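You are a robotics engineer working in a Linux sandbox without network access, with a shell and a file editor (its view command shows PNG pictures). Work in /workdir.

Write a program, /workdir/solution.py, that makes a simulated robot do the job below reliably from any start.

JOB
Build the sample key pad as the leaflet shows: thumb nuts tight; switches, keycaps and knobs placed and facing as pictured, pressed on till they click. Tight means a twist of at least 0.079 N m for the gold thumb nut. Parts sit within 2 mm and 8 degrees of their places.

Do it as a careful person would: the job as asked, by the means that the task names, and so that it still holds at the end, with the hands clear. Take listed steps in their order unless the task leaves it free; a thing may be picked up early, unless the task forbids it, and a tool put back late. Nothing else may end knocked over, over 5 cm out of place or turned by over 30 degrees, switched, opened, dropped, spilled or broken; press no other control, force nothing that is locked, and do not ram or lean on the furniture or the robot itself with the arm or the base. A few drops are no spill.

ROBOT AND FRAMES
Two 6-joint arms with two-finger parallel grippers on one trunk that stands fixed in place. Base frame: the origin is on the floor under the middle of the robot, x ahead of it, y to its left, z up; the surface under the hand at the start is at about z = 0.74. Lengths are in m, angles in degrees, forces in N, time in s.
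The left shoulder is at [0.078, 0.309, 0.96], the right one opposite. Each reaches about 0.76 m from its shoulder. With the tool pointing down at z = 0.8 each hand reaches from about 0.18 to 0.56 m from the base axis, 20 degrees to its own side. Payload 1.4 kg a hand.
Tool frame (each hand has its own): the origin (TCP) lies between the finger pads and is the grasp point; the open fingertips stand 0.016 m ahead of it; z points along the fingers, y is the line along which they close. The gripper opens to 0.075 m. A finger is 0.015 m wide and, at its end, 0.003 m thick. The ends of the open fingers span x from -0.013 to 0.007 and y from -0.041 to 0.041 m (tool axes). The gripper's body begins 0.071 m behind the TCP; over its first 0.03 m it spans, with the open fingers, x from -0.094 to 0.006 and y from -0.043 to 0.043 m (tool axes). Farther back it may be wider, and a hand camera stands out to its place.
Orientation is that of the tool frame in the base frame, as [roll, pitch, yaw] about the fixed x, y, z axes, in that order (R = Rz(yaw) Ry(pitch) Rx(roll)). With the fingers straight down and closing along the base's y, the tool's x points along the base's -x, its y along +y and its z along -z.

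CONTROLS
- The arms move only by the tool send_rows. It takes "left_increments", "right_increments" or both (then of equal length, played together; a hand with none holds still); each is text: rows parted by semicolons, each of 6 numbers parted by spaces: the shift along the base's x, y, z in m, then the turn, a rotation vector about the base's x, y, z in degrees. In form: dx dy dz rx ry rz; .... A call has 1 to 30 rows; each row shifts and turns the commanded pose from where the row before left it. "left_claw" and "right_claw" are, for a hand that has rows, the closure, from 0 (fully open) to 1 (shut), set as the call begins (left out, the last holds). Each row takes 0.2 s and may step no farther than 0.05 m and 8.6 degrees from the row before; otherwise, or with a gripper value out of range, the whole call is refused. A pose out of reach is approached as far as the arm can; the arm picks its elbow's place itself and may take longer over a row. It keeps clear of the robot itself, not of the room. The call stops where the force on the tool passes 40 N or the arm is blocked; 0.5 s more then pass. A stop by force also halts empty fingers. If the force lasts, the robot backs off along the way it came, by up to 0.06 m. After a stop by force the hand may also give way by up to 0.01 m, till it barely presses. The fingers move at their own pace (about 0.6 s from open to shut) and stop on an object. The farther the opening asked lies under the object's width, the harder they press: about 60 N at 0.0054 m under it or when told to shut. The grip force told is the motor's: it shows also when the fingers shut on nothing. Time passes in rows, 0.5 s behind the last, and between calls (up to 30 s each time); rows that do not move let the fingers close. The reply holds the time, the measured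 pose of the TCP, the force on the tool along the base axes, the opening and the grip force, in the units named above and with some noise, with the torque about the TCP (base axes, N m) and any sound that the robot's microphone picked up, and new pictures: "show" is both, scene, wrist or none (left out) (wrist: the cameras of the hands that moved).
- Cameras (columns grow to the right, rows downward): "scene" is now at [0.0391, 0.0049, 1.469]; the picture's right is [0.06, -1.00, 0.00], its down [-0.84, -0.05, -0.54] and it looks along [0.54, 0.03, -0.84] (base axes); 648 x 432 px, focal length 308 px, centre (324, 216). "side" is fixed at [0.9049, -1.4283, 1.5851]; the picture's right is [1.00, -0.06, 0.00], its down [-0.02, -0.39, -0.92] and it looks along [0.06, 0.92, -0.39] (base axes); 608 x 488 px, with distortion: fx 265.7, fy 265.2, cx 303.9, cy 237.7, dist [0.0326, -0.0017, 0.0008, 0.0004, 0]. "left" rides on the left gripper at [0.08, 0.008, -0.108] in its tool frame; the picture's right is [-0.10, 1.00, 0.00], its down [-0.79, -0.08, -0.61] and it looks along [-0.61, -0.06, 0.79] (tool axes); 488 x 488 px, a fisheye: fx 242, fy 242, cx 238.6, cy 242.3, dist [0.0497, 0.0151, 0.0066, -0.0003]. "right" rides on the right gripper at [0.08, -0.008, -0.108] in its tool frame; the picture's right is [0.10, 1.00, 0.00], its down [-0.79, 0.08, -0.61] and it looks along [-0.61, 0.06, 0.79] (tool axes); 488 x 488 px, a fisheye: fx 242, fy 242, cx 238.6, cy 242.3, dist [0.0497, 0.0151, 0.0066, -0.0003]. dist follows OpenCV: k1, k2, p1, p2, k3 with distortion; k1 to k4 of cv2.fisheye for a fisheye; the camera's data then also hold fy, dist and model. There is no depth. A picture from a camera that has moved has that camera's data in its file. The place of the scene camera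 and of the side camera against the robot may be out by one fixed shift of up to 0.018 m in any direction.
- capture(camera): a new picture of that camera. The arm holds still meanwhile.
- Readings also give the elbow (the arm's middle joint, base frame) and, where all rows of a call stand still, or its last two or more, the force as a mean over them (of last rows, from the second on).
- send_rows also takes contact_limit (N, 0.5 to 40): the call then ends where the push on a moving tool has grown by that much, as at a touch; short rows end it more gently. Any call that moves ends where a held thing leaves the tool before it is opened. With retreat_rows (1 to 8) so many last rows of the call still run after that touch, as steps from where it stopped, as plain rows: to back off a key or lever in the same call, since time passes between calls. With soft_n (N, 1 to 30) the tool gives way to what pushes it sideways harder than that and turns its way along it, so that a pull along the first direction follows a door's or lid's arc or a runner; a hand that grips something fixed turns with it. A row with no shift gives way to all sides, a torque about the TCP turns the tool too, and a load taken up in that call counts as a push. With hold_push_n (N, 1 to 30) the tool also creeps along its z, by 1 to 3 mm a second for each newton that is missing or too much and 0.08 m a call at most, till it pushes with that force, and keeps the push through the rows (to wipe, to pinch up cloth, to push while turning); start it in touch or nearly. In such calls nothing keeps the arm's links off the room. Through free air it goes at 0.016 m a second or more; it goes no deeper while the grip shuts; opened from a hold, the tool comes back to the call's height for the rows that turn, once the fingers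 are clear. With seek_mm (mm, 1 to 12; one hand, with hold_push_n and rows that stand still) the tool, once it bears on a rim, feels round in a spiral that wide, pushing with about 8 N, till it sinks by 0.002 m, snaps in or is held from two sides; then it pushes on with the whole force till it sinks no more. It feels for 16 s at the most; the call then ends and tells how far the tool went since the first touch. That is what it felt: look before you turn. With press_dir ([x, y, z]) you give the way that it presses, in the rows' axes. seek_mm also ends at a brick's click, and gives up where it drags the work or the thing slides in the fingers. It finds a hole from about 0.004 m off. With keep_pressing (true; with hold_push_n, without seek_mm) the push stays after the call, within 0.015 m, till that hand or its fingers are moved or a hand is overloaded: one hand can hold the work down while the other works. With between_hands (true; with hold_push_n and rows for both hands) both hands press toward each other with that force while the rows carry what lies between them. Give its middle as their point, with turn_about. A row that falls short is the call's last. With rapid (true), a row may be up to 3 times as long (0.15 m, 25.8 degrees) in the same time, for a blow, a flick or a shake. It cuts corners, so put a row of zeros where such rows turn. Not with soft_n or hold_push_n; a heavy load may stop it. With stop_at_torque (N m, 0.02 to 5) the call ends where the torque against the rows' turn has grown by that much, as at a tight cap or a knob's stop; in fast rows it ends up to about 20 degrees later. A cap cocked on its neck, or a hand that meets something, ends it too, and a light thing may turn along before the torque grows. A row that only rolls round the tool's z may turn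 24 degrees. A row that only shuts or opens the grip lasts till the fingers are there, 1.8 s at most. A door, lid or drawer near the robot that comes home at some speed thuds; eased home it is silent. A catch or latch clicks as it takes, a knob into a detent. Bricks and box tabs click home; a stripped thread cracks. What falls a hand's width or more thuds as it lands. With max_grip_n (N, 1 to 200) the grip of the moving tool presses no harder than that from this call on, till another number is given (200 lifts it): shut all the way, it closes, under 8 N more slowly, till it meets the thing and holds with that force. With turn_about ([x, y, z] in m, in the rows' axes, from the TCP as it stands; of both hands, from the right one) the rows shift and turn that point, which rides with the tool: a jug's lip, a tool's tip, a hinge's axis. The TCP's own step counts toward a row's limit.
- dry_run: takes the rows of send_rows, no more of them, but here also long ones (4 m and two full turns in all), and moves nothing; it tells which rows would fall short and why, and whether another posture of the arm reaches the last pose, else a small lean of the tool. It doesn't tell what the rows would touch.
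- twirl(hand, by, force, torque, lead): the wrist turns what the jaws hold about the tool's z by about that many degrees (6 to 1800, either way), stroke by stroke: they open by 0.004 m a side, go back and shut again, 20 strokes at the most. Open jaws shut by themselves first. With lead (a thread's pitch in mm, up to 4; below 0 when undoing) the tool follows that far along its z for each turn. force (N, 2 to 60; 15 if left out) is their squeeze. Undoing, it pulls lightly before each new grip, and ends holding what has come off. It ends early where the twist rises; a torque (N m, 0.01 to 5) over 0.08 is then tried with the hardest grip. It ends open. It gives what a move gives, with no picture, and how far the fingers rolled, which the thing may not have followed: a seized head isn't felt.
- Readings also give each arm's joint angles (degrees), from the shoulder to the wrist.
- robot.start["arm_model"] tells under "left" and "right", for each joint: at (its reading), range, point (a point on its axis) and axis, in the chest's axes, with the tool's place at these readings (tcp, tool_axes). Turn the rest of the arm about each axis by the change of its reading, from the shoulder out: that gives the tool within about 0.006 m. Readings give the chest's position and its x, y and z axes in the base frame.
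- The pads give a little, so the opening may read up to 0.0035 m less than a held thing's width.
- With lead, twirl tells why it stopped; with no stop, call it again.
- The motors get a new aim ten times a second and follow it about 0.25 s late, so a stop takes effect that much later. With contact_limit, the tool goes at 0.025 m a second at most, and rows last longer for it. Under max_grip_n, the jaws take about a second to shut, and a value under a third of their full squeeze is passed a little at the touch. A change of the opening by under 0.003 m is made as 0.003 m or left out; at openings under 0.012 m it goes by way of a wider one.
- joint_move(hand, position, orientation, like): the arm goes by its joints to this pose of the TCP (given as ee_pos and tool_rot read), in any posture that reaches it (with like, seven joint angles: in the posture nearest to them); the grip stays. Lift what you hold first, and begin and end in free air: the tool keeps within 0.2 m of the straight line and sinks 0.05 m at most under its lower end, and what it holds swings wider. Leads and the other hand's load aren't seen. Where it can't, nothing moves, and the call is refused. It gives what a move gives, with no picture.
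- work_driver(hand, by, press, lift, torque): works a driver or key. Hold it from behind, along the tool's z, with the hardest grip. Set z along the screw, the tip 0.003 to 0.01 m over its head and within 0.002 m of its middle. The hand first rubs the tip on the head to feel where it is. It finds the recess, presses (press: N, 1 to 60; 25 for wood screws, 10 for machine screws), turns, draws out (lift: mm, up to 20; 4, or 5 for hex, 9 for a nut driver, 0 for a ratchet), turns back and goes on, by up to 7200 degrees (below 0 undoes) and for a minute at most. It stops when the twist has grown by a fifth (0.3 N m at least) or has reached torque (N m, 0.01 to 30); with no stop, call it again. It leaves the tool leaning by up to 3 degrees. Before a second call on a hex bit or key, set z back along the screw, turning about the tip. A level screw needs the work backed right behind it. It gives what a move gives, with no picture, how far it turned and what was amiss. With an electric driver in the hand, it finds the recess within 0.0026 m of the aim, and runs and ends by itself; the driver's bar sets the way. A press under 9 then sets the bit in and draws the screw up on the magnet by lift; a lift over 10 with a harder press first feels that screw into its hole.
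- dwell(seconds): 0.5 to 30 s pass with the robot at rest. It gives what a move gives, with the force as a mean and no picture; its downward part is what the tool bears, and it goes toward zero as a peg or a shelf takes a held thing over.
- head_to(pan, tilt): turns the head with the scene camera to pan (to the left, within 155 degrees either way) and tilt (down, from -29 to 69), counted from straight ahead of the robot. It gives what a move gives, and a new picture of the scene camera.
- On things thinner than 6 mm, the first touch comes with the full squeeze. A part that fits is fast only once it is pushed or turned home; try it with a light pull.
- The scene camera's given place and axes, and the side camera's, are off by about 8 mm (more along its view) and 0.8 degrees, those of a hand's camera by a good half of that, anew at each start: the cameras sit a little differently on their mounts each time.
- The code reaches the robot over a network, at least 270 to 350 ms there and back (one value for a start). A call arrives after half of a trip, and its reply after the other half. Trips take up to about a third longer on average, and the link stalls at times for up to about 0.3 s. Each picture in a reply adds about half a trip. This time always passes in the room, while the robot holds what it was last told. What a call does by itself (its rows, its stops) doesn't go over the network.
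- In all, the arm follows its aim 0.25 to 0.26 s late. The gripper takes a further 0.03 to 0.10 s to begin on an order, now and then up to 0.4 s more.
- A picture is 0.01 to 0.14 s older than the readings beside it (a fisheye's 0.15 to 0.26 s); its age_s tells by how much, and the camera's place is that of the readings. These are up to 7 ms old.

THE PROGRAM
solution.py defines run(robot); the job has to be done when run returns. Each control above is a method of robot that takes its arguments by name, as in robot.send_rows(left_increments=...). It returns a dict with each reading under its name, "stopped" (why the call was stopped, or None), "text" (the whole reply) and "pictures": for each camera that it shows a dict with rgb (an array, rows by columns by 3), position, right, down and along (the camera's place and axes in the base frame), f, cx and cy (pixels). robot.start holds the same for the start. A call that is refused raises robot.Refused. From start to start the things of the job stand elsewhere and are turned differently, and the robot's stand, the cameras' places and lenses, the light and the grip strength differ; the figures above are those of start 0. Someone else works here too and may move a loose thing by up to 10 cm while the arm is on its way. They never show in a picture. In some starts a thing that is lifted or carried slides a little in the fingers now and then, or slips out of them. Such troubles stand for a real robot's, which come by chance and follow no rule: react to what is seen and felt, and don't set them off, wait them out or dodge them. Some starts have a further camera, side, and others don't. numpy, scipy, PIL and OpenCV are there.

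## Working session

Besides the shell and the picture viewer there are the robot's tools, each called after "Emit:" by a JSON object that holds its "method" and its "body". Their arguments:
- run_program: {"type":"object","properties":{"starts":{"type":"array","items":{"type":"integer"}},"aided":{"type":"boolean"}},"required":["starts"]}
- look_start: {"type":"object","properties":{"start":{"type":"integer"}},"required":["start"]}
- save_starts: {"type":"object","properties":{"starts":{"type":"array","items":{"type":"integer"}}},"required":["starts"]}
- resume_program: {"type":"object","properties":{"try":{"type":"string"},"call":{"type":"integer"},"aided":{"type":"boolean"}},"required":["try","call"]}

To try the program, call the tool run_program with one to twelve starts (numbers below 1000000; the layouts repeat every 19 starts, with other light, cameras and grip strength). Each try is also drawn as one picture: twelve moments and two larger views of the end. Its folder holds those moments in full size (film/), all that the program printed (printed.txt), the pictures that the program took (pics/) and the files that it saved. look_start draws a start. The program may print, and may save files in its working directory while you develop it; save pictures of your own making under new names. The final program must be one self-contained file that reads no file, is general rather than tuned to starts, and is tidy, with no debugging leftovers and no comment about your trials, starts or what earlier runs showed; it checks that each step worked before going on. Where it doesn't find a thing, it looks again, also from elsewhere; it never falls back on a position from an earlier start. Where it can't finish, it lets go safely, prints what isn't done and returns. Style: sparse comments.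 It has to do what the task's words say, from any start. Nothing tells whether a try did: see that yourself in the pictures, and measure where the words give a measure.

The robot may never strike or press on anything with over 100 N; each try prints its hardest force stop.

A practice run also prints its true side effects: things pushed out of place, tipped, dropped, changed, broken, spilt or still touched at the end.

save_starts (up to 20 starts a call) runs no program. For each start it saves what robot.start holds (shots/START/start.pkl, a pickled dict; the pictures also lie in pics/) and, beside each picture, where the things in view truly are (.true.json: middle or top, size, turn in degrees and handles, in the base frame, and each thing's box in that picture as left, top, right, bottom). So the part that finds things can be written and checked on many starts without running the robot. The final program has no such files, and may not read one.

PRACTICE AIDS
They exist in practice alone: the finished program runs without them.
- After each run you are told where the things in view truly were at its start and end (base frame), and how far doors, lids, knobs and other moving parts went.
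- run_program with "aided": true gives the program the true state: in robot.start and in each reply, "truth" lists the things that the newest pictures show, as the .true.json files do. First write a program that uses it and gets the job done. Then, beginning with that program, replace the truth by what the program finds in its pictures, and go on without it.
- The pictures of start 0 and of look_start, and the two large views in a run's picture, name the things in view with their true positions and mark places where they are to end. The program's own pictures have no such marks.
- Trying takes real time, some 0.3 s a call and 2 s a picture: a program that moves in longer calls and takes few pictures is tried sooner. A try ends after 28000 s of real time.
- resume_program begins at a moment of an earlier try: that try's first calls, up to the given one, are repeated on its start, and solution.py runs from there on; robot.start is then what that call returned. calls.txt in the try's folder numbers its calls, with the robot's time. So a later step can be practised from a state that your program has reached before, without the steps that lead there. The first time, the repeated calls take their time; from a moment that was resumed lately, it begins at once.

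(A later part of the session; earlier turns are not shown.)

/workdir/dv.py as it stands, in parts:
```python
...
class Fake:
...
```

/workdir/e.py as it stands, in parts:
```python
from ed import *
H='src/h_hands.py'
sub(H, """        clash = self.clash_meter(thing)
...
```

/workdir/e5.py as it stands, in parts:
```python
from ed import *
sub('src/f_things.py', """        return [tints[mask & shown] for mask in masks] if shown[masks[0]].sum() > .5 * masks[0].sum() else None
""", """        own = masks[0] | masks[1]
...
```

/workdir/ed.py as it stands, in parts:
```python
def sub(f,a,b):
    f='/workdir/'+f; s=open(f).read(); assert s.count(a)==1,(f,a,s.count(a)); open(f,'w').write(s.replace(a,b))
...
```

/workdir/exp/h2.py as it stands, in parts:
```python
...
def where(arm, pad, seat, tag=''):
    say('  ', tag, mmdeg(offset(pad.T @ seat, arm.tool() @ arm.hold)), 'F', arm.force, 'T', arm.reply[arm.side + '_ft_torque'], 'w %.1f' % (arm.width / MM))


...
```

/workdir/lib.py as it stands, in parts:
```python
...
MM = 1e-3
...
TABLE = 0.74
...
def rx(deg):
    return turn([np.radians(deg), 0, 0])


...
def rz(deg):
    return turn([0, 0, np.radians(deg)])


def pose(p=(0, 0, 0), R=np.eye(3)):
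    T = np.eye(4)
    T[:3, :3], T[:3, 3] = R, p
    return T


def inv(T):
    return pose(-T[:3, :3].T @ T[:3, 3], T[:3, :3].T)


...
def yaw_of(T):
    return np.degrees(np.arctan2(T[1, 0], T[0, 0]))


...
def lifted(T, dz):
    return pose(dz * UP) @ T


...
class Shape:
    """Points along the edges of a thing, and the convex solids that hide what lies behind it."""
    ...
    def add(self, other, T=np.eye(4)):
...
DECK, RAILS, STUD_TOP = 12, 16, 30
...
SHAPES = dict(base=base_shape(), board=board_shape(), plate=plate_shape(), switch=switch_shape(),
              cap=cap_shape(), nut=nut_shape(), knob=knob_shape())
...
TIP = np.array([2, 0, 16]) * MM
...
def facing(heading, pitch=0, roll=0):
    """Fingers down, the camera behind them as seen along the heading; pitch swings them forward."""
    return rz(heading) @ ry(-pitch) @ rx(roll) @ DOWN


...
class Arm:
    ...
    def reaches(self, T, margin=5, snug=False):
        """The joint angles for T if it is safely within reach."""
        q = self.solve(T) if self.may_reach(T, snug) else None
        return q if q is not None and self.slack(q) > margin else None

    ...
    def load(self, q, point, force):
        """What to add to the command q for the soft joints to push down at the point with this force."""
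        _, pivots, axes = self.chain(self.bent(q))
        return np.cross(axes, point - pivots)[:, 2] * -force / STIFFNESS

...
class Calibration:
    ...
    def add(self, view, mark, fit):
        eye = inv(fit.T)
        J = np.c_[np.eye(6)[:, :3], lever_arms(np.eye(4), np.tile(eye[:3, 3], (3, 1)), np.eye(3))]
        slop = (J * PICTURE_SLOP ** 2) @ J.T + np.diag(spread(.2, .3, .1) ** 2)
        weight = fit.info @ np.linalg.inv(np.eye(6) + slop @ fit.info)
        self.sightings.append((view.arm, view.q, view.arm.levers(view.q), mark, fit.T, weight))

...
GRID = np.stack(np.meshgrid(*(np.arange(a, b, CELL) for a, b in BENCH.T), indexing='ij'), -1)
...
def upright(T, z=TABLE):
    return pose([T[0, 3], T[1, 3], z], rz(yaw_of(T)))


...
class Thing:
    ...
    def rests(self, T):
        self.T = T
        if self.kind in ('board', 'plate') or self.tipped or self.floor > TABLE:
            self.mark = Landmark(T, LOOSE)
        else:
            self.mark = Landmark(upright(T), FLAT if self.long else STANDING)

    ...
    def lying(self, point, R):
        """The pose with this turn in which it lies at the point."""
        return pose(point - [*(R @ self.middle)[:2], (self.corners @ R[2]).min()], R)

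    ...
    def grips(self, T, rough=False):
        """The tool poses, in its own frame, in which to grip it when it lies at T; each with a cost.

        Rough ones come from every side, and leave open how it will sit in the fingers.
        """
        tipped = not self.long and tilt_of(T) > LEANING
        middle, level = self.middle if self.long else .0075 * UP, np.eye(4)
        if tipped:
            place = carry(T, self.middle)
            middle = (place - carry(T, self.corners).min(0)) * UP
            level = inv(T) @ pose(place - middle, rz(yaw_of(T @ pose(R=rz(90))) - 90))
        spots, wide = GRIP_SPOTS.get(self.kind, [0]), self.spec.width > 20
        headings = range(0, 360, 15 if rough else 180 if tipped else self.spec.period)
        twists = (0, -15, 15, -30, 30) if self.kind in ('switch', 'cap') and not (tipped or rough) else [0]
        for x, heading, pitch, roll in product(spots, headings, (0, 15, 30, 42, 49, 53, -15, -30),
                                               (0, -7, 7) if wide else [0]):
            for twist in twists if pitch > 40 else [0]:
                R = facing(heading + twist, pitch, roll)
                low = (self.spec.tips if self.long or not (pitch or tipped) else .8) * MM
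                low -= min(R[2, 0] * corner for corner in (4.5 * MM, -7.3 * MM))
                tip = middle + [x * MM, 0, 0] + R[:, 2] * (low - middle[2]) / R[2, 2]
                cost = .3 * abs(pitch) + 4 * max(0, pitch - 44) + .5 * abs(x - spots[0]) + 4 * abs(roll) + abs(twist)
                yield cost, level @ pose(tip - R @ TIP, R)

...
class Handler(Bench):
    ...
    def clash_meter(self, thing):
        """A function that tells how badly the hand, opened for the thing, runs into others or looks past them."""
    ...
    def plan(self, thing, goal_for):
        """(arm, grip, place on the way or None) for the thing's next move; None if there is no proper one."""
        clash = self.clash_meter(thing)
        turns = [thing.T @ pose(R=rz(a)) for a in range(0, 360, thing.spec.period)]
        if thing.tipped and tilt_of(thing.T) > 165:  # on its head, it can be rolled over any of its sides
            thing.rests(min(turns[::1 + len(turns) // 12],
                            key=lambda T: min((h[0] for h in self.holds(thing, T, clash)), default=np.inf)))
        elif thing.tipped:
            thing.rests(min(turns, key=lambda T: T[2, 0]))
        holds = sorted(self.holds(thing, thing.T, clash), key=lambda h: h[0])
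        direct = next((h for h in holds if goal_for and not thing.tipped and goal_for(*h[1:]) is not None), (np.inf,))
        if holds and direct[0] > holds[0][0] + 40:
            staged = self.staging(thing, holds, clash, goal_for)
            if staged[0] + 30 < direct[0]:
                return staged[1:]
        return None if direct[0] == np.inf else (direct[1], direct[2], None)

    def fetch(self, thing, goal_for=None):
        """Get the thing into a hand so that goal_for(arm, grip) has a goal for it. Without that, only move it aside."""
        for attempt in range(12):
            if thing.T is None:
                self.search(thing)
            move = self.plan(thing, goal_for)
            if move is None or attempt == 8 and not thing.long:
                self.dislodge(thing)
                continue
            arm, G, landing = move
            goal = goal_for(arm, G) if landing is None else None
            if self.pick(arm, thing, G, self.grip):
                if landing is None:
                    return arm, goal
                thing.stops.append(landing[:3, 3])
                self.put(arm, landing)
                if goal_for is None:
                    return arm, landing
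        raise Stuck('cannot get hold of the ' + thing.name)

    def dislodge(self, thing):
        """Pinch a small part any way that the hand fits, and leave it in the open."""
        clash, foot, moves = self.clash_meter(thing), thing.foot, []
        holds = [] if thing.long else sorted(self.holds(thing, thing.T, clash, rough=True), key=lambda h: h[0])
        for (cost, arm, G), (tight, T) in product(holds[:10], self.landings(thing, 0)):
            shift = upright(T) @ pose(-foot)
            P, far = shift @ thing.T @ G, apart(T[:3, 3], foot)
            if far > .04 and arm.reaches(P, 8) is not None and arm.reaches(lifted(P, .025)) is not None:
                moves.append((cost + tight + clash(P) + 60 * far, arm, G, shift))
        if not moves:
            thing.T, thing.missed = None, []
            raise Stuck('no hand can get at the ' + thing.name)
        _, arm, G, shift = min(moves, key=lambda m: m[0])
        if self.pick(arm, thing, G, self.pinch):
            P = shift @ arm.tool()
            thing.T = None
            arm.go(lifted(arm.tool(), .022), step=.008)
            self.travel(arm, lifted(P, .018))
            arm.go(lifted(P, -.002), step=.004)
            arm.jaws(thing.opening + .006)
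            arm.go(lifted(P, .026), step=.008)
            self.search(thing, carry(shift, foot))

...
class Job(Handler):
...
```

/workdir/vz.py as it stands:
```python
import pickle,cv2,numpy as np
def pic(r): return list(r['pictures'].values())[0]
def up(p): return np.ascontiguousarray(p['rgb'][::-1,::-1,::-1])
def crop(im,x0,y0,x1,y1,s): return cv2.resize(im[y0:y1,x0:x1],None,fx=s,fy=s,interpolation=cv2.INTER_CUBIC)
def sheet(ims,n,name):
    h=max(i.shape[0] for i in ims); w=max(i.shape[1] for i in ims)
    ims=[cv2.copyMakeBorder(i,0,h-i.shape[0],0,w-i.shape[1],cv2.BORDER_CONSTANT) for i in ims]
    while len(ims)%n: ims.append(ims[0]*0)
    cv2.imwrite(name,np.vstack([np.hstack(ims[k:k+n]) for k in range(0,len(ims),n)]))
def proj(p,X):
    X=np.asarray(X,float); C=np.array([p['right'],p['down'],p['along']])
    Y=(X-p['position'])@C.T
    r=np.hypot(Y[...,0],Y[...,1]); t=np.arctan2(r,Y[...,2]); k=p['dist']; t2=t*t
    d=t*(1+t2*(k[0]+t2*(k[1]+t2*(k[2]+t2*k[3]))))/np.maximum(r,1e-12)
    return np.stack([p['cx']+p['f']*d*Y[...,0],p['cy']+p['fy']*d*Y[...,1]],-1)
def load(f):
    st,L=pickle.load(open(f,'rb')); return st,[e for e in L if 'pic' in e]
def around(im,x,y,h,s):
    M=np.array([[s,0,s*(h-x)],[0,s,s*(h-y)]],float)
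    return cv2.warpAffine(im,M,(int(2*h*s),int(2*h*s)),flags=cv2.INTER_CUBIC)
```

```bash
cd /workdir; export OMP_NUM_THREADS=1 OPENBLAS_NUM_THREADS=1; cat > x9.py <<'EOF'
from dv import *
import lib,time
st=pickle.load(open('shots/275/start.pkl','rb'))
J=Job(Fake(st)); J.ready=J.arms; J.tops=np.where(GRID[...,0]<.18,.13,0).astype(np.float32)
J.base.shape=Shape().add(J.base.shape).add(SHAPES['board'],pose([0,0,RAILS*MM]))
t=J.plate
def grips(self,T,rolls):
    for x,heading,pitch,roll in product((0,-20,20,-40,40,-60,60,-80,80),(0,180),(0,15,30,42,-15,-30),rolls):
        R=facing(heading,pitch,roll); middle=self.middle
        low=self.spec.tips*MM-min(R[2,0]*c for c in (4.5*MM,-7.3*MM))
        tip=middle+[x*MM,0,0]+R[:,2]*(low-middle[2])/R[2,2]
        yield .3*abs(pitch)+.5*abs(x)+4*abs(roll),pose(tip-R@TIP,R)
for bx in (.31,.32,.335):
  J.base.rests(pose([bx,0,TABLE],rz(-90)))
  for dx,roll in ((-.041,25),(-.046,12),(-.05,0),(-.06,0),(-.08,0)):
    R=rz(-90)@rx(roll); R=R if R[0,2]<=0 else rz(-90)@rx(-roll)
    t.rests(t.lying(np.array([bx+dx,-.008,TABLE]),R)); c=J.clash_meter(t); row=''
    for rolls,snug in (((0,-7,7),False),((0,-7,7),True),((0,-7,7,-14,14),True),((0,-7,7,-14,14,-21,21),True)):
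        best=(999,)
        for cost,G in grips(t,t.T,rolls):
            for a in J.arms:
                P=t.T@G
                if a.reaches(P,5,snug) is not None and a.reaches(lifted(P,.028),2,snug) is not None: best=min(best,(round(cost+c(P)),round(c(P))))
        row+=' %-12s'%(best,)
    print(bx,dx,roll,row,flush=True)
EOF
python3 x9.py
```

```text
0.31 -0.041 25  (999,)       (999,)       (999,)       (115, 18)   
0.31 -0.046 12  (999,)       (999,)       (149, 80)    (149, 80)   
0.31 -0.05 0  (176, 148)   (176, 148)   (176, 148)   (176, 148)  
0.31 -0.06 0  (999,)       (999,)       (188, 132)   (188, 132)  
0.31 -0.08 0  (999,)       (999,)       (999,)       (156, 59)   
0.32 -0.041 25  (999,)       (999,)       (68, 3)      (68, 3)     
0.32 -0.046 12  (96, 68)     (96, 68)     (96, 68)     (96, 68)    
0.32 -0.05 0  (120, 120)   (120, 120)   (120, 120)   (120, 120)  
0.32 -0.06 0  (143, 115)   (143, 115)   (143, 115)   (143, 115)  
0.32 -0.08 0  (999,)       (999,)       (999,)       (156, 59)   
0.335 -0.041 25  (28, 28)     (28, 28)     (28, 28)     (28, 28)    
0.335 -0.046 12  (41, 41)     (41, 41)     (41, 41)     (41, 41)    
0.335 -0.05 0  (120, 120)   (120, 120)   (120, 120)   (120, 120)  
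0.335 -0.06 0  (85, 57)     (85, 57)     (85, 57)     (85, 57)    
0.335 -0.08 0  (53, 25)     (53, 25)     (53, 25)     (53, 25)    
```

```bash
cd /workdir; export OMP_NUM_THREADS=1 OPENBLAS_NUM_THREADS=1; cat > x3.py <<'EOF'
from ed import *
sub('src/h_hands.py','if move is None or attempt == 8 and not thing.long:','if move is None or attempt == 8:')
sub('src/h_hands.py','"""Pinch a small part any way','"""Pinch a part any way')
sub('src/h_hands.py','holds = [] if thing.long else sorted(','holds = sorted(')
sub('src/h_hands.py','shift = upright(T) @ pose(-foot)','shift = upright(T) @ inv(pose(foot, rz(yaw_of(thing.T))))')
sub('src/f_things.py','15 if rough else 180 if tipped','15 if rough and not wide else 180 if tipped')
sub('src/f_things.py','''        for x, heading, pitch, roll in product(spots, headings, (0, 15, 30, 42, 49, 53, -15, -30),
                                               (0, -7, 7) if wide else [0]):
''','''        rolls = [0] if not wide else range(-21, 22, 7) if rough else (0, -7, 7)
        for x, heading, pitch, roll in product(spots, headings, (0, 15, 30, 42, 49, 53, -15, -30), rolls):
''')
EOF
python3 x3.py; sh mk.sh 99 "" exp/fumble.py; grep -n "viewpoint(" src/*.py exp/trace.py; python3 -m pyflakes lib.py 2>/dev/null | head; cp -r src src_073
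```

```text
src/d_arm.py:251:    def viewpoint(self, point, swing, lean, height, side):
src/g_bench.py:95:        T = arm.viewpoint(point, swing, lean, height, side)
```

Emit:
{"method": "run_program", "body": {"starts": [264,265,266,267,268,269,270,271,272,273,274,275], "aided": true}}

```text
start 264: the program ran to its end; ended at 508 s after 263 calls; force stops 0; side effects: wkey nut0 is still touched; picture: runs/073_start264/film.png
truly, at the start (base frame, m): key pad base middle [0.41, 0.171, 0.755], turned 77.0 degrees; key pad board middle [0.656, 0.364, 0.75], turned -82.0 degrees; switch plate middle [0.558, 0.298, 0.756], turned -89.0 degrees; gold thumb nut middle [0.367, 0.022, 0.747], turned -169.0 degrees; plain silver knob middle [0.537, -0.315, 0.748], turned -76.0 degrees; gold thumb nut middle [0.618, 0.14, 0.747], turned -107.0 degrees; plain silver knob middle [0.628, 0.052, 0.748], turned -100.0 degrees; red key switch middle [0.484, 0.099, 0.748], turned 5.0 degrees; brown key switch middle [0.542, 0.094, 0.748], turned 57.0 degrees; blue key switch middle [0.326, 0.094, 0.748], turned 65.0 degrees; yellow key switch middle [0.583, 0.082, 0.748], turned 167.0 degrees; white back keycap middle [0.308, 0.002, 0.745], turned -83.0 degrees; green play keycap middle [0.37, -0.076, 0.745], turned -26.0 degrees; orange pause keycap middle [0.501, -0.007, 0.745], turned -62.0 degrees; grey skip keycap middle [0.676, -0.258, 0.745], turned -34.0 degrees; battery cover middle [0.495, -0.665, 0.82], turned -90.0 degrees
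truly, at the end (base frame, m): key pad base middle [0.377, 0.053, 0.755], turned -89.0 degrees; key pad board middle [0.377, 0.053, 0.766], turned -89.0 degrees; switch plate middle [0.377, 0.053, 0.76], turned -89.0 degrees; gold thumb nut middle [0.37, 0.242, 0.788], turned 167.0 degrees; plain silver knob middle [0.537, -0.315, 0.748], turned -76.0 degrees; gold thumb nut middle [0.618, 0.14, 0.747], turned -107.0 degrees; plain silver knob middle [0.628, 0.052, 0.748], turned -100.0 degrees; red key switch middle [0.484, 0.099, 0.748], turned 5.0 degrees; brown key switch middle [0.542, 0.094, 0.748], turned 57.0 degrees; blue key switch middle [0.326, 0.094, 0.748], turned 65.0 degrees; yellow key switch middle [0.583, 0.082, 0.748], turned 167.0 degrees; white back keycap middle [0.299, 0.002, 0.745], turned -92.0 degrees; green play keycap middle [0.37, -0.076, 0.745], turned -26.0 degrees; orange pause keycap middle [0.501, -0.007, 0.745], turned -62.0 degrees; grey skip keycap middle [0.676, -0.258, 0.745], turned -34.0 degrees; battery cover middle [0.495, -0.665, 0.82], turned -90.0 degrees
long OK
Traceback (most recent call last):
  File "solution.py", line 2300, in dev_run
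    main(REC)
    ~~~~^^^^^
  File "solution.py", line 2475, in main
    job.recover()
    ~~~~~~~~~~~^^
  File "solution.py", line 1782, in recover
    self.put(arm, landing, .006 if thing.long else .02)  # a small part may stick out of the fingers
    ~~~~~~~~^^^^^^^^^^^^^^^^^^^^^^^^^^^^^^^^^^^^^^^^^^^
  File "solution.py", line 2319, in new
    b = before(self, *a, **k) if before else None
        ~~~~~~^^^^^^^^^^^^^^^
TypeError: <lambda>() takes 3 positional arguments but 4 were given

calls 263 pictures 119 sim 507.7 MB 176 cpu 52 real 648

start 265: the program ran to its end; ended at 497 s after 246 calls; force stops 0; side effects: wkey back is still touched; picture: runs/073_start265/film.png
truly, at the start (base frame, m): key pad base middle [0.305, 0.241, 0.755], turned -46.0 degrees; key pad board middle [0.342, 0.038, 0.75], turned -152.0 degrees; switch plate middle [0.488, 0.266, 0.752], turned -86.0 degrees; gold thumb nut middle [0.489, 0.076, 0.747], turned -26.0 degrees; plain silver knob middle [0.373, -0.119, 0.748], turned -146.0 degrees; gold thumb nut middle [0.289, -0.073, 0.747], turned 110.0 degrees; plain silver knob middle [0.293, -0.219, 0.748], turned 144.0 degrees; red key switch middle [0.496, -0.021, 0.748], turned -132.0 degrees; brown key switch middle [0.628, -0.161, 0.748], turned 176.0 degrees; blue key switch middle [0.541, -0.22, 0.748], turned -1.0 degrees; yellow key switch middle [0.465, -0.056, 0.748], turned -75.0 degrees; white back keycap middle [0.583, -0.17, 0.745], turned -106.0 degrees; green play keycap middle [0.619, -0.254, 0.745], turned -42.0 degrees; orange pause keycap middle [0.368, -0.229, 0.745], turned 167.0 degrees; grey skip keycap middle [0.553, -0.297, 0.745], turned -142.0 degrees; battery cover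 middle [0.445, -0.715, 0.82], turned -90.0 degrees
truly, at the end (base frame, m): key pad base middle [0.322, -0.003, 0.755], turned -75.0 degrees; key pad board middle [0.322, -0.004, 0.766], turned -75.0 degrees; switch plate middle [0.321, -0.003, 0.76], turned -75.0 degrees; gold thumb nut middle [0.489, 0.076, 0.747], turned -26.0 degrees; plain silver knob middle [0.373, -0.119, 0.748], turned -146.0 degrees; gold thumb nut middle [0.289, -0.073, 0.747], turned 110.0 degrees; plain silver knob middle [0.293, -0.219, 0.748], turned 144.0 degrees; red key switch middle [0.496, -0.021, 0.748], turned -132.0 degrees; brown key switch middle [0.628, -0.161, 0.748], turned 176.0 degrees; blue key switch middle [0.541, -0.22, 0.748], turned -1.0 degrees; yellow key switch middle [0.465, -0.056, 0.748], turned -75.0 degrees; white back keycap middle [0.351, 0.242, 0.784], turned -12.0 degrees; green play keycap middle [0.619, -0.254, 0.745], turned -42.0 degrees; orange pause keycap middle [0.368, -0.229, 0.745], turned 167.0 degrees; grey skip keycap middle [0.553, -0.297, 0.745], turned -142.0 degrees; corroded grey battery middle [0.56, -0.51, 0.766], turned -90.0 degrees
long OK
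Traceback (most recent call last):
  File "solution.py", line 2300, in dev_run
    main(REC)
    ~~~~^^^^^
  File "solution.py", line 2475, in main
    job.recover()
    ~~~~~~~~~~~^^
  File "solution.py", line 1782, in recover
    self.put(arm, landing, .006 if thing.long else .02)  # a small part may stick out of the fingers
    ~~~~~~~~^^^^^^^^^^^^^^^^^^^^^^^^^^^^^^^^^^^^^^^^^^^
  File "solution.py", line 2319, in new
    b = before(self, *a, **k) if before else None
        ~~~~~~^^^^^^^^^^^^^^^
TypeError: <lambda>() takes 3 positional arguments but 4 were given

calls 246 pictures 113 sim 497.1 MB 187 cpu 64 real 659

start 266: the program ran to its end; ended at 510 s after 271 calls; force stops 0; side effects: wkey knob0 is still touched; picture: runs/073_start266/film.png
truly, at the start (base frame, m): key pad base middle [0.454, 0.014, 0.755], turned -9.0 degrees; key pad board middle [0.417, 0.297, 0.752], turned -115.0 degrees; switch plate middle [0.582, 0.289, 0.758], turned -89.0 degrees; gold thumb nut middle [0.418, -0.159, 0.747], turned 106.0 degrees; plain silver knob middle [0.54, -0.168, 0.748], turned -33.0 degrees; gold thumb nut middle [0.605, -0.203, 0.747], turned -24.0 degrees; plain silver knob middle [0.396, -0.222, 0.748], turned -45.0 degrees; red key switch middle [0.69, -0.264, 0.748], turned -80.0 degrees; brown key switch middle [0.584, -0.06, 0.748], turned 172.0 degrees; blue key switch middle [0.351, -0.207, 0.748], turned 69.0 degrees; yellow key switch middle [0.682, -0.153, 0.748], turned 113.0 degrees; white back keycap middle [0.667, 0.056, 0.745], turned 68.0 degrees; green play keycap middle [0.518, 0.192, 0.745], turned -55.0 degrees; orange pause keycap middle [0.607, 0.101, 0.745], turned -157.0 degrees; grey skip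 keycap middle [0.485, -0.274, 0.745], turned 59.0 degrees; corroded grey battery middle [0.61, -0.46, 0.766], turned -90.0 degrees
truly, at the end (base frame, m): key pad base middle [0.302, -0.004, 0.755], turned -90.0 degrees; key pad board middle [0.303, -0.003, 0.766], turned -90.0 degrees; switch plate middle [0.253, -0.066, 0.742], turned -91.0 degrees; gold thumb nut middle [0.418, -0.159, 0.747], turned 106.0 degrees; plain silver knob middle [0.356, -0.264, 0.789], turned 85.0 degrees; gold thumb nut middle [0.605, -0.203, 0.747], turned -24.0 degrees; plain silver knob middle [0.396, -0.222, 0.748], turned -45.0 degrees; red key switch middle [0.69, -0.264, 0.748], turned -80.0 degrees; brown key switch middle [0.584, -0.06, 0.748], turned 172.0 degrees; blue key switch middle [0.351, -0.207, 0.748], turned 69.0 degrees; yellow key switch middle [0.682, -0.153, 0.748], turned 113.0 degrees; white back keycap middle [0.667, 0.056, 0.745], turned 68.0 degrees; green play keycap middle [0.518, 0.192, 0.745], turned -55.0 degrees; orange pause keycap middle [0.607, 0.101, 0.745], turned -157.0 degrees; grey skip keycap middle [0.485, -0.274, 0.745], turned 59.0 degrees; corroded grey battery middle [0.61, -0.46, 0.766], turned -90.0 degrees
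long FAILED
Traceback (most recent call last):
  File "solution.py", line 2300, in dev_run
    main(REC)
    ~~~~^^^^^
  File "solution.py", line 2475, in main
    job.recover()
    ~~~~~~~~~~~^^
  File "solution.py", line 1782, in recover
    self.put(arm, landing, .006 if thing.long else .02)  # a small part may stick out of the fingers
    ~~~~~~~~^^^^^^^^^^^^^^^^^^^^^^^^^^^^^^^^^^^^^^^^^^^
  File "solution.py", line 2319, in new
    b = before(self, *a, **k) if before else None
        ~~~~~~^^^^^^^^^^^^^^^
TypeError: <lambda>() takes 3 positional arguments but 4 were given

calls 271 pictures 119 sim 509.7 MB 181 cpu 57 real 628

start 267: the program ran to its end; ended at 1301 s after 685 calls; force stops 2, the hardest at 40 N; side effects: wkey base is still touched; picture: runs/073_start267/film.png
truly, at the start (base frame, m): key pad base middle [0.376, 0.066, 0.755], turned -3.0 degrees; key pad board middle [0.398, 0.402, 0.753], turned 88.0 degrees; switch plate middle [0.488, 0.346, 0.746], turned -92.0 degrees; gold thumb nut middle [0.504, 0.207, 0.747], turned 48.0 degrees; plain silver knob middle [0.533, -0.024, 0.748], turned -116.0 degrees; gold thumb nut middle [0.559, -0.092, 0.747], turned 26.0 degrees; plain silver knob middle [0.339, -0.196, 0.748], turned 109.0 degrees; red key switch middle [0.585, -0.186, 0.748], turned -145.0 degrees; brown key switch middle [0.573, 0.1, 0.748], turned -84.0 degrees; blue key switch middle [0.533, 0.132, 0.748], turned 81.0 degrees; yellow key switch middle [0.444, 0.183, 0.748], turned 158.0 degrees; white back keycap middle [0.269, -0.197, 0.745], turned 121.0 degrees; green play keycap middle [0.405, 0.253, 0.745], turned 6.0 degrees; orange pause keycap middle [0.382, 0.196, 0.745], turned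 136.0 degrees; grey skip keycap middle [0.36, -0.009, 0.745], turned -54.0 degrees; leaflet middle [0.755, 0.146, 0.873], turned -92.0 degrees
truly, at the end (base frame, m): key pad base middle [0.324, 0.001, 0.755], turned -90.0 degrees; key pad board middle [0.34, 0.0, 0.766], turned -101.0 degrees; switch plate middle [0.272, 0.019, 0.742], turned -91.0 degrees; gold thumb nut middle [0.504, 0.207, 0.747], turned 48.0 degrees; plain silver knob middle [0.533, -0.024, 0.748], turned -116.0 degrees; gold thumb nut middle [0.559, -0.092, 0.747], turned 26.0 degrees; plain silver knob middle [0.339, -0.196, 0.748], turned 109.0 degrees; red key switch middle [0.585, -0.186, 0.748], turned -145.0 degrees; brown key switch middle [0.573, 0.1, 0.748], turned -84.0 degrees; blue key switch middle [0.533, 0.132, 0.748], turned 81.0 degrees; yellow key switch middle [0.444, 0.183, 0.748], turned 158.0 degrees; white back keycap middle [0.269, -0.197, 0.745], turned 121.0 degrees; green play keycap middle [0.405, 0.253, 0.745], turned 6.0 degrees; orange pause keycap middle [0.382, 0.196, 0.745], turned 136.0 degrees; grey skip keycap middle [0.463, 0.137, 0.745], turned 0.0 degrees
calls 685 pictures 310 sim 1300.5 MB 189 cpu 108 real 1457

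start 268: the program ran to its end; ended at 609 s after 334 calls; force stops 0; side effects: wkey knob1 is still touched; picture: runs/073_start268/film.png
truly, at the start (base frame, m): key pad base middle [0.49, 0.041, 0.755], turned -95.0 degrees; key pad board middle [0.358, 0.063, 0.755], turned 120.0 degrees; switch plate middle [0.533, 0.252, 0.758], turned -93.0 degrees; gold thumb nut middle [0.465, 0.166, 0.747], turned 81.0 degrees; plain silver knob middle [0.233, -0.081, 0.748], turned 71.0 degrees; gold thumb nut middle [0.551, 0.016, 0.747], turned 142.0 degrees; plain silver knob middle [0.582, -0.036, 0.748], turned 60.0 degrees; red key switch middle [0.56, -0.141, 0.748], turned 76.0 degrees; brown key switch middle [0.283, -0.228, 0.748], turned 21.0 degrees; blue key switch middle [0.254, -0.137, 0.748], turned 173.0 degrees; yellow key switch middle [0.569, -0.241, 0.748], turned -118.0 degrees; white back keycap middle [0.378, 0.091, 0.745], turned 129.0 degrees; green play keycap middle [0.325, -0.115, 0.745], turned -11.0 degrees; orange pause keycap middle [0.575, 0.085, 0.745], turned -74.0 degrees; grey skip keycap middle [0.411, 0.034, 0.745], turned 71.0 degrees
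truly, at the end (base frame, m): key pad base middle [0.324, 0.009, 0.755], turned -85.0 degrees; key pad board middle [0.324, 0.008, 0.766], turned -85.0 degrees; switch plate middle [0.324, 0.008, 0.76], turned -85.0 degrees; gold thumb nut middle [0.465, 0.166, 0.747], turned 81.0 degrees; plain silver knob middle [0.233, -0.081, 0.748], turned 71.0 degrees; gold thumb nut middle [0.551, 0.016, 0.747], turned 142.0 degrees; plain silver knob middle [0.294, -0.386, 0.79], turned 59.0 degrees; red key switch middle [0.56, -0.141, 0.748], turned 76.0 degrees; brown key switch middle [0.283, -0.228, 0.748], turned 21.0 degrees; blue key switch middle [0.254, -0.137, 0.748], turned 173.0 degrees; yellow key switch middle [0.569, -0.241, 0.748], turned -118.0 degrees; white back keycap middle [0.478, 0.107, 0.745], turned 153.0 degrees; green play keycap middle [0.325, -0.115, 0.745], turned -11.0 degrees; orange pause keycap middle [0.575, 0.085, 0.745], turned -74.0 degrees; grey skip keycap middle [0.426, 0.035, 0.745], turned 106.0 degrees; corroded grey battery middle [0.56, -0.51, 0.766], turned -90.0 degrees
long OK
Traceback (most recent call last):
  File "solution.py", line 2300, in dev_run
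    main(REC)
    ~~~~^^^^^
  File "solution.py", line 2475, in main
    job.recover()
    ~~~~~~~~~~~^^
  File "solution.py", line 1782, in recover
    self.put(arm, landing, .006 if thing.long else .02)  # a small part may stick out of the fingers
    ~~~~~~~~^^^^^^^^^^^^^^^^^^^^^^^^^^^^^^^^^^^^^^^^^^^
  File "solution.py", line 2319, in new
    b = before(self, *a, **k) if before else None
        ~~~~~~^^^^^^^^^^^^^^^
TypeError: <lambda>() takes 3 positional arguments but 4 were given

calls 334 pictures 155 sim 608.8 MB 180 cpu 55 real 748

start 269: the program ran to its end; ended at 507 s after 273 calls; force stops 0; side effects: wkey back is still touched; picture: runs/073_start269/film.png
truly, at the start (base frame, m): key pad base middle [0.475, 0.131, 0.755], turned -82.0 degrees; key pad board middle [0.347, 0.288, 0.75], turned -68.0 degrees; switch plate middle [0.516, 0.35, 0.758], turned -92.0 degrees; gold thumb nut middle [0.397, 0.109, 0.747], turned -91.0 degrees; plain silver knob middle [0.571, -0.11, 0.748], turned 73.0 degrees; gold thumb nut middle [0.572, -0.049, 0.747], turned 154.0 degrees; plain silver knob middle [0.618, 0.091, 0.748], turned -164.0 degrees; red key switch middle [0.26, -0.146, 0.748], turned -67.0 degrees; brown key switch middle [0.301, -0.062, 0.748], turned -121.0 degrees; blue key switch middle [0.603, 0.044, 0.748], turned -10.0 degrees; yellow key switch middle [0.395, -0.219, 0.748], turned -109.0 degrees; white back keycap middle [0.332, 0.152, 0.745], turned 46.0 degrees; green play keycap middle [0.285, 0.0, 0.745], turned -143.0 degrees; orange pause keycap middle [0.543, 0.004, 0.745], turned 100.0 degrees; grey skip keycap middle [0.305, 0.097, 0.745], turned -178.0 degrees; leaflet middle [0.784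, 0.234, 0.873], turned -78.0 degrees
truly, at the end (base frame, m): key pad base middle [0.342, -0.017, 0.755], turned -80.0 degrees; key pad board middle [0.342, -0.017, 0.766], turned -80.0 degrees; switch plate middle [0.341, -0.016, 0.76], turned -80.0 degrees; gold thumb nut middle [0.398, 0.109, 0.747], turned -91.0 degrees; plain silver knob middle [0.571, -0.11, 0.748], turned 73.0 degrees; gold thumb nut middle [0.572, -0.049, 0.747], turned 154.0 degrees; plain silver knob middle [0.618, 0.091, 0.748], turned -164.0 degrees; red key switch middle [0.26, -0.146, 0.748], turned -67.0 degrees; brown key switch middle [0.301, -0.062, 0.748], turned -121.0 degrees; blue key switch middle [0.603, 0.044, 0.748], turned -10.0 degrees; yellow key switch middle [0.395, -0.219, 0.748], turned -109.0 degrees; white back keycap middle [0.375, 0.239, 0.785], turned -2.0 degrees; green play keycap middle [0.285, 0.0, 0.745], turned -143.0 degrees; orange pause keycap middle [0.543, 0.004, 0.745], turned 100.0 degrees; grey skip keycap middle [0.305, 0.097, 0.745], turned -178.0 degrees; battery cover middle [0.445, -0.615, 0.82], turned -90.0 degrees
long OK
Traceback (most recent call last):
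  File "solution.py", line 2300, in dev_run
    main(REC)
    ~~~~^^^^^
  File "solution.py", line 2475, in main
    job.recover()
    ~~~~~~~~~~~^^
  File "solution.py", line 1782, in recover
    self.put(arm, landing, .006 if thing.long else .02)  # a small part may stick out of the fingers
    ~~~~~~~~^^^^^^^^^^^^^^^^^^^^^^^^^^^^^^^^^^^^^^^^^^^
  File "solution.py", line 2319, in new
    b = before(self, *a, **k) if before else None
        ~~~~~~^^^^^^^^^^^^^^^
TypeError: <lambda>() takes 3 positional arguments but 4 were given

calls 273 pictures 129 sim 507.2 MB 176 cpu 52 real 629

start 270: the program ran to its end; ended at 451 s after 243 calls; force stops 0; side effects: wkey nut1 is still touched; picture: runs/073_start270/film.png
truly, at the start (base frame, m): key pad base middle [0.48, 0.135, 0.755], turned -90.0 degrees; key pad board middle [0.394, 0.345, 0.753], turned 26.0 degrees; switch plate middle [0.53, 0.36, 0.758], turned -90.0 degrees; gold thumb nut middle [0.601, -0.184, 0.747], turned 32.0 degrees; plain silver knob middle [0.6, 0.168, 0.748], turned -76.0 degrees; gold thumb nut middle [0.34, 0.165, 0.747], turned -59.0 degrees; plain silver knob middle [0.488, -0.144, 0.748], turned 105.0 degrees; red key switch middle [0.508, -0.014, 0.748], turned -140.0 degrees; brown key switch middle [0.394, 0.168, 0.748], turned -75.0 degrees; blue key switch middle [0.406, -0.008, 0.752], turned -12.0 degrees; yellow key switch middle [0.534, 0.23, 0.748], turned -142.0 degrees; white back keycap middle [0.34, 0.117, 0.745], turned 156.0 degrees; green play keycap middle [0.363, 0.043, 0.745], turned -159.0 degrees; orange pause keycap middle [0.616, -0.048, 0.745], turned -33.0 degrees; grey skip keycap middle [0.625, -0.147, 0.745], turned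 170.0 degrees; corroded grey battery middle [0.56, -0.41, 0.766], turned -90.0 degrees
truly, at the end (base frame, m): key pad base middle [0.318, -0.013, 0.755], turned -90.0 degrees; key pad board middle [0.318, -0.012, 0.766], turned -90.0 degrees; switch plate middle [0.318, -0.013, 0.76], turned -90.0 degrees; gold thumb nut middle [0.601, -0.184, 0.747], turned 32.0 degrees; plain silver knob middle [0.6, 0.168, 0.748], turned -76.0 degrees; gold thumb nut middle [0.363, 0.231, 0.786], turned -25.0 degrees; plain silver knob middle [0.488, -0.144, 0.748], turned 105.0 degrees; red key switch middle [0.508, -0.014, 0.748], turned -140.0 degrees; brown key switch middle [0.393, 0.168, 0.748], turned -74.0 degrees; blue key switch middle [0.45, 0.085, 0.747], turned -140.0 degrees; yellow key switch middle [0.534, 0.23, 0.748], turned -142.0 degrees; white back keycap middle [0.344, 0.119, 0.745], turned 158.0 degrees; green play keycap middle [0.413, 0.117, 0.745], turned -1.0 degrees; orange pause keycap middle [0.616, -0.048, 0.745], turned -33.0 degrees; grey skip keycap middle [0.625, -0.147, 0.745], turned 170.0 degrees; battery cover middle [0.445, -0.615, 0.82], turned -90.0 degrees
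long OK
Traceback (most recent call last):
  File "solution.py", line 2300, in dev_run
    main(REC)
    ~~~~^^^^^
  File "solution.py", line 2475, in main
    job.recover()
    ~~~~~~~~~~~^^
  File "solution.py", line 1782, in recover
    self.put(arm, landing, .006 if thing.long else .02)  # a small part may stick out of the fingers
    ~~~~~~~~^^^^^^^^^^^^^^^^^^^^^^^^^^^^^^^^^^^^^^^^^^^
  File "solution.py", line 2319, in new
    b = before(self, *a, **k) if before else None
        ~~~~~~^^^^^^^^^^^^^^^
TypeError: <lambda>() takes 3 positional arguments but 4 were given

calls 243 pictures 113 sim 450.7 MB 175 cpu 55 real 603

start 271: the program ran to its end; ended at 600 s after 301 calls; force stops 0; side effects: wkey yellow is still touched; picture: runs/073_start271/film.png
truly, at the start (base frame, m): key pad base middle [0.549, -0.017, 0.755], turned -175.0 degrees; key pad board middle [0.347, -0.017, 0.75], turned -46.0 degrees; switch plate middle [0.493, 0.251, 0.758], turned -72.0 degrees; gold thumb nut middle [0.49, -0.09, 0.747], turned -151.0 degrees; plain silver knob middle [0.559, -0.346, 0.748], turned -26.0 degrees; gold thumb nut middle [0.541, -0.139, 0.747], turned 42.0 degrees; plain silver knob middle [0.614, -0.135, 0.748], turned -61.0 degrees; brown key switch middle [0.486, -0.277, 0.748], turned -167.0 degrees; blue key switch middle [0.518, 0.043, 0.748], turned 142.0 degrees; yellow key switch middle [0.598, -0.254, 0.748], turned 108.0 degrees; white back keycap middle [0.475, -0.329, 0.745], turned 124.0 degrees; green play keycap middle [0.291, -0.061, 0.745], turned 151.0 degrees; orange pause keycap middle [0.52, -0.217, 0.745], turned -102.0 degrees; grey skip keycap middle [0.561, -0.177, 0.745], turned 135.0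 degrees; battery cover middle [0.445, -0.715, 0.82], turned -90.0 degrees; red thumb nut middle [0.445, -0.772, 0.842], turned -90.0 degrees
truly, at the end (base frame, m): key pad base middle [0.343, -0.003, 0.755], turned 89.0 degrees; key pad board middle [0.343, -0.003, 0.766], turned 89.0 degrees; switch plate middle [0.343, -0.003, 0.76], turned 89.0 degrees; plain silver knob middle [0.559, -0.346, 0.748], turned -26.0 degrees; gold thumb nut middle [0.541, -0.139, 0.747], turned 42.0 degrees; plain silver knob middle [0.614, -0.135, 0.748], turned -61.0 degrees; red key switch middle [0.699, -0.229, 0.748], turned -24.0 degrees; brown key switch middle [0.486, -0.277, 0.748], turned -167.0 degrees; yellow key switch middle [0.365, -0.248, 0.786], turned 59.0 degrees; white back keycap middle [0.475, -0.329, 0.745], turned 124.0 degrees; green play keycap middle [0.291, -0.061, 0.745], turned 151.0 degrees; orange pause keycap middle [0.52, -0.217, 0.745], turned -102.0 degrees; grey skip keycap middle [0.561, -0.177, 0.745], turned 135.0 degrees; corroded grey battery middle [0.56, -0.51, 0.766], turned -90.0 degrees
long OK
Traceback (most recent call last):
  File "solution.py", line 2300, in dev_run
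    main(REC)
    ~~~~^^^^^
  File "solution.py", line 2475, in main
    job.recover()
    ~~~~~~~~~~~^^
  File "solution.py", line 1782, in recover
    self.put(arm, landing, .006 if thing.long else .02)  # a small part may stick out of the fingers
    ~~~~~~~~^^^^^^^^^^^^^^^^^^^^^^^^^^^^^^^^^^^^^^^^^^^
  File "solution.py", line 2319, in new
    b = before(self, *a, **k) if before else None
        ~~~~~~^^^^^^^^^^^^^^^
TypeError: <lambda>() takes 3 positional arguments but 4 were given

calls 301 pictures 140 sim 599.5 MB 196 cpu 74 real 766

start 272: the program ran to its end; ended at 1301 s after 678 calls; force stops 0; side effects: wkey skip is still touched; picture: runs/073_start272/film.png
truly, at the start (base frame, m): key pad base middle [0.341, 0.095, 0.755], turned -76.0 degrees; key pad board middle [0.365, 0.278, 0.753], turned -179.0 degrees; switch plate middle [0.518, 0.269, 0.758], turned -89.0 degrees; gold thumb nut middle [0.446, 0.113, 0.747], turned -104.0 degrees; plain silver knob middle [0.502, -0.121, 0.748], turned 87.0 degrees; gold thumb nut middle [0.6, 0.013, 0.747], turned -134.0 degrees; plain silver knob middle [0.342, -0.146, 0.748], turned -100.0 degrees; red key switch middle [0.534, -0.164, 0.748], turned -14.0 degrees; brown key switch middle [0.533, 0.125, 0.748], turned -152.0 degrees; blue key switch middle [0.506, -0.026, 0.748], turned -50.0 degrees; yellow key switch middle [0.389, -0.026, 0.748], turned 92.0 degrees; white back keycap middle [0.562, 0.014, 0.745], turned -8.0 degrees; green play keycap middle [0.443, -0.056, 0.745], turned 171.0 degrees; orange pause keycap middle [0.56, -0.325, 0.745], turned -114.0 degrees; grey skip keycap middle [0.429, 0.071, 0.745], turned -54.0 degrees; battery cover middle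 [0.445, -0.715, 0.82], turned -90.0 degrees
truly, at the end (base frame, m): key pad base middle [0.324, -0.001, 0.755], turned -91.0 degrees; key pad board middle [0.324, -0.002, 0.766], turned -92.0 degrees; switch plate middle [0.228, -0.011, 0.742], turned -90.0 degrees; gold thumb nut middle [0.446, 0.113, 0.747], turned -104.0 degrees; plain silver knob middle [0.502, -0.121, 0.748], turned 87.0 degrees; gold thumb nut middle [0.6, 0.013, 0.747], turned -134.0 degrees; plain silver knob middle [0.342, -0.146, 0.748], turned -100.0 degrees; red key switch middle [0.534, -0.164, 0.748], turned -14.0 degrees; brown key switch middle [0.533, 0.125, 0.748], turned -152.0 degrees; blue key switch middle [0.506, -0.026, 0.748], turned -50.0 degrees; yellow key switch middle [0.389, -0.026, 0.748], turned 92.0 degrees; white back keycap middle [0.562, 0.014, 0.745], turned -8.0 degrees; green play keycap middle [0.443, -0.056, 0.745], turned 171.0 degrees; grey skip keycap middle [0.363, 0.246, 0.765], turned -149.0 degrees; corroded grey battery middle [0.56, -0.51, 0.766], turned -90.0 degrees; battery cover middle [0.445, -0.715, 0.82], turned -90.0 degrees
long FAILED
calls 678 pictures 327 sim 1300.5 MB 189 cpu 137 real 1408

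start 273: the program ran to its end; ended at 549 s after 285 calls; force stops 0; side effects: wkey red is still touched; picture: runs/073_start273/film.png
truly, at the start (base frame, m): key pad base middle [0.524, 0.117, 0.755], turned -2.0 degrees; key pad board middle [0.339, 0.186, 0.75], turned 95.0 degrees; switch plate middle [0.524, 0.264, 0.758], turned -93.0 degrees; gold thumb nut middle [0.649, -0.028, 0.747], turned 103.0 degrees; plain silver knob middle [0.444, -0.034, 0.748], turned 36.0 degrees; gold thumb nut middle [0.581, -0.228, 0.747], turned -99.0 degrees; plain silver knob middle [0.532, -0.161, 0.748], turned 17.0 degrees; red key switch middle [0.275, 0.034, 0.748], turned -54.0 degrees; brown key switch middle [0.619, 0.056, 0.748], turned -172.0 degrees; blue key switch middle [0.656, -0.254, 0.748], turned 60.0 degrees; yellow key switch middle [0.7, -0.274, 0.748], turned -60.0 degrees; white back keycap middle [0.402, 0.007, 0.745], turned 97.0 degrees; green play keycap middle [0.371, -0.136, 0.745], turned 79.0 degrees; orange pause keycap middle [0.564, 0.014, 0.745], turned 9.0 degrees; grey skip keycap middle [0.546, -0.257, 0.745], turned -66.0 degrees; battery cover middle [0.445, -0.715, 0.82], turned -90.0 degrees
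truly, at the end (base frame, m): key pad base middle [0.324, -0.02, 0.755], turned -90.0 degrees; key pad board middle [0.324, -0.021, 0.766], turned -90.0 degrees; switch plate middle [0.324, -0.02, 0.76], turned -90.0 degrees; gold thumb nut middle [0.649, -0.028, 0.747], turned 103.0 degrees; plain silver knob middle [0.444, -0.034, 0.748], turned 36.0 degrees; gold thumb nut middle [0.581, -0.228, 0.747], turned -99.0 degrees; plain silver knob middle [0.532, -0.161, 0.748], turned 17.0 degrees; red key switch middle [0.354, -0.249, 0.788], turned 116.0 degrees; brown key switch middle [0.619, 0.056, 0.748], turned -172.0 degrees; blue key switch middle [0.656, -0.254, 0.748], turned 60.0 degrees; yellow key switch middle [0.7, -0.274, 0.748], turned -60.0 degrees; white back keycap middle [0.424, 0.014, 0.745], turned 147.0 degrees; green play keycap middle [0.371, -0.136, 0.745], turned 79.0 degrees; orange pause keycap middle [0.564, 0.014, 0.745], turned 9.0 degrees; grey skip keycap middle [0.546, -0.257, 0.745], turned -66.0 degrees; corroded grey battery middle [0.56, -0.51, 0.766], turned -90.0 degrees
long OK
Traceback (most recent call last):
  File "solution.py", line 2300, in dev_run
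    main(REC)
    ~~~~^^^^^
  File "solution.py", line 2475, in main
    job.recover()
    ~~~~~~~~~~~^^
  File "solution.py", line 1782, in recover
    self.put(arm, landing, .006 if thing.long else .02)  # a small part may stick out of the fingers
    ~~~~~~~~^^^^^^^^^^^^^^^^^^^^^^^^^^^^^^^^^^^^^^^^^^^
  File "solution.py", line 2319, in new
    b = before(self, *a, **k) if before else None
        ~~~~~~^^^^^^^^^^^^^^^
TypeError: <lambda>() takes 3 positional arguments but 4 were given

calls 285 pictures 131 sim 548.5 MB 176 cpu 69 real 672

start 274: the program ran to its end; ended at 1062 s after 535 calls; force stops 0; side effects: none; picture: runs/073_start274/film.png
truly, at the start (base frame, m): key pad base middle [0.435, 0.22, 0.755], turned 152.0 degrees; key pad board middle [0.413, 0.471, 0.76], turned 90.0 degrees; switch plate middle [0.522, 0.456, 0.758], turned -106.0 degrees; gold thumb nut middle [0.314, 0.15, 0.747], turned -112.0 degrees; plain silver knob middle [0.59, 0.312, 0.748], turned 174.0 degrees; gold thumb nut middle [0.344, -0.066, 0.747], turned 173.0 degrees; plain silver knob middle [0.622, 0.094, 0.748], turned 5.0 degrees; red key switch middle [0.543, 0.12, 0.748], turned -37.0 degrees; brown key switch middle [0.428, 0.328, 0.748], turned 112.0 degrees; blue key switch middle [0.561, -0.135, 0.748], turned -147.0 degrees; yellow key switch middle [0.384, -0.055, 0.747], turned -89.0 degrees; white back keycap middle [0.475, -0.104, 0.745], turned -24.0 degrees; green play keycap middle [0.359, 0.056, 0.745], turned 114.0 degrees; orange pause keycap middle [0.484, 0.066, 0.745], turned -14.0 degrees; grey skip keycap middle [0.578, 0.253, 0.745], turned -161.0 degrees; corroded grey battery middle [0.56, -0.31, 0.766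], turned -90.0 degrees
truly, at the end (base frame, m): key pad base middle [0.334, -0.005, 0.755], turned 90.0 degrees; key pad board middle [0.334, -0.005, 0.766], turned 90.0 degrees; switch plate middle [0.333, -0.006, 0.76], turned 90.0 degrees; gold thumb nut middle [0.314, 0.151, 0.747], turned -112.0 degrees; plain silver knob middle [0.59, 0.312, 0.748], turned 174.0 degrees; gold thumb nut middle [0.458, 0.136, 0.747], turned -179.0 degrees; plain silver knob middle [0.622, 0.094, 0.748], turned 5.0 degrees; red key switch middle [0.543, 0.12, 0.748], turned -37.0 degrees; brown key switch middle [0.428, 0.328, 0.748], turned 112.0 degrees; blue key switch middle [0.144, -0.164, 0.748], turned 113.0 degrees; yellow key switch middle [0.384, -0.055, 0.747], turned -89.0 degrees; white back keycap middle [0.475, -0.104, 0.745], turned -24.0 degrees; green play keycap middle [0.495, -0.002, 0.745], turned 59.0 degrees; orange pause keycap middle [0.484, 0.066, 0.745], turned -14.0 degrees; grey skip keycap middle [0.578, 0.253, 0.745], turned -161.0 degrees; corroded grey battery middle [0.56, -0.31, 0.766], turned -90.0 degrees
long OK
small FAILED
small FAILED
calls 535 pictures 299 sim 1060.7 MB 186 cpu 233 real 1274

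start 275: the program ran to its end; ended at 655 s after 322 calls; force stops 0; side effects: wkey pause is still touched; picture: runs/073_start275/film.png
truly, at the start (base frame, m): key pad base middle [0.53, 0.085, 0.755], turned -90.0 degrees; key pad board middle [0.372, 0.176, 0.75], turned -179.0 degrees; switch plate middle [0.568, 0.312, 0.758], turned -89.0 degrees; gold thumb nut middle [0.447, 0.075, 0.747], turned 5.0 degrees; plain silver knob middle [0.428, 0.129, 0.748], turned 152.0 degrees; gold thumb nut middle [0.391, -0.043, 0.747], turned 144.0 degrees; plain silver knob middle [0.559, -0.075, 0.748], turned 78.0 degrees; red key switch middle [0.453, 0.034, 0.748], turned 174.0 degrees; brown key switch middle [0.386, 0.019, 0.748], turned -71.0 degrees; yellow key switch middle [0.42, -0.083, 0.748], turned -109.0 degrees; white back keycap middle [0.603, -0.266, 0.745], turned -99.0 degrees; green play keycap middle [0.54, -0.169, 0.745], turned 146.0 degrees; orange pause keycap middle [0.593, 0.005, 0.745], turned -105.0 degrees; grey skip keycap middle [0.347, 0.094, 0.745], turned -108.0 degrees; leaflet middle [0.759, 0.158, 0.873], turned -94.0 degrees; corroded grey battery middle [0.61, -0.46, 0.766], turned -90.0 degrees
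truly, at the end (base frame, m): key pad base middle [0.339, -0.027, 0.755], turned -90.0 degrees; key pad board middle [0.339, -0.028, 0.766], turned -90.0 degrees; switch plate middle [0.339, -0.028, 0.76], turned -90.0 degrees; gold thumb nut middle [0.447, 0.075, 0.747], turned 5.0 degrees; plain silver knob middle [0.428, 0.129, 0.748], turned 152.0 degrees; gold thumb nut middle [0.391, -0.042, 0.747], turned 144.0 degrees; plain silver knob middle [0.559, -0.075, 0.748], turned 78.0 degrees; red key switch middle [0.453, 0.034, 0.748], turned 174.0 degrees; brown key switch middle [0.434, -0.012, 0.748], turned -90.0 degrees; blue key switch middle [0.6, -0.045, 0.748], turned -117.0 degrees; yellow key switch middle [0.438, -0.078, 0.748], turned -103.0 degrees; white back keycap middle [0.603, -0.266, 0.745], turned -99.0 degrees; green play keycap middle [0.54, -0.169, 0.745], turned 146.0 degrees; orange pause keycap middle [0.414, -0.167, 0.783], turned -2.0 degrees; grey skip keycap middle [0.347, 0.094, 0.745], turned -108.0 degrees; corroded grey battery middle [0.61, -0.46, 0.766], turned -90.0 degrees
long OK
Traceback (most recent call last):
  File "solution.py", line 2300, in dev_run
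    main(REC)
    ~~~~^^^^^
  File "solution.py", line 2475, in main
    job.recover()
    ~~~~~~~~~~~^^
  File "solution.py", line 1782, in recover
    self.put(arm, landing, .006 if thing.long else .02)  # a small part may stick out of the fingers
    ~~~~~~~~^^^^^^^^^^^^^^^^^^^^^^^^^^^^^^^^^^^^^^^^^^^
  File "solution.py", line 2319, in new
    b = before(self, *a, **k) if before else None
        ~~~~~~^^^^^^^^^^^^^^^
TypeError: <lambda>() takes 3 positional arguments but 4 were given

calls 322 pictures 145 sim 654.8 MB 180 cpu 73 real 810
```

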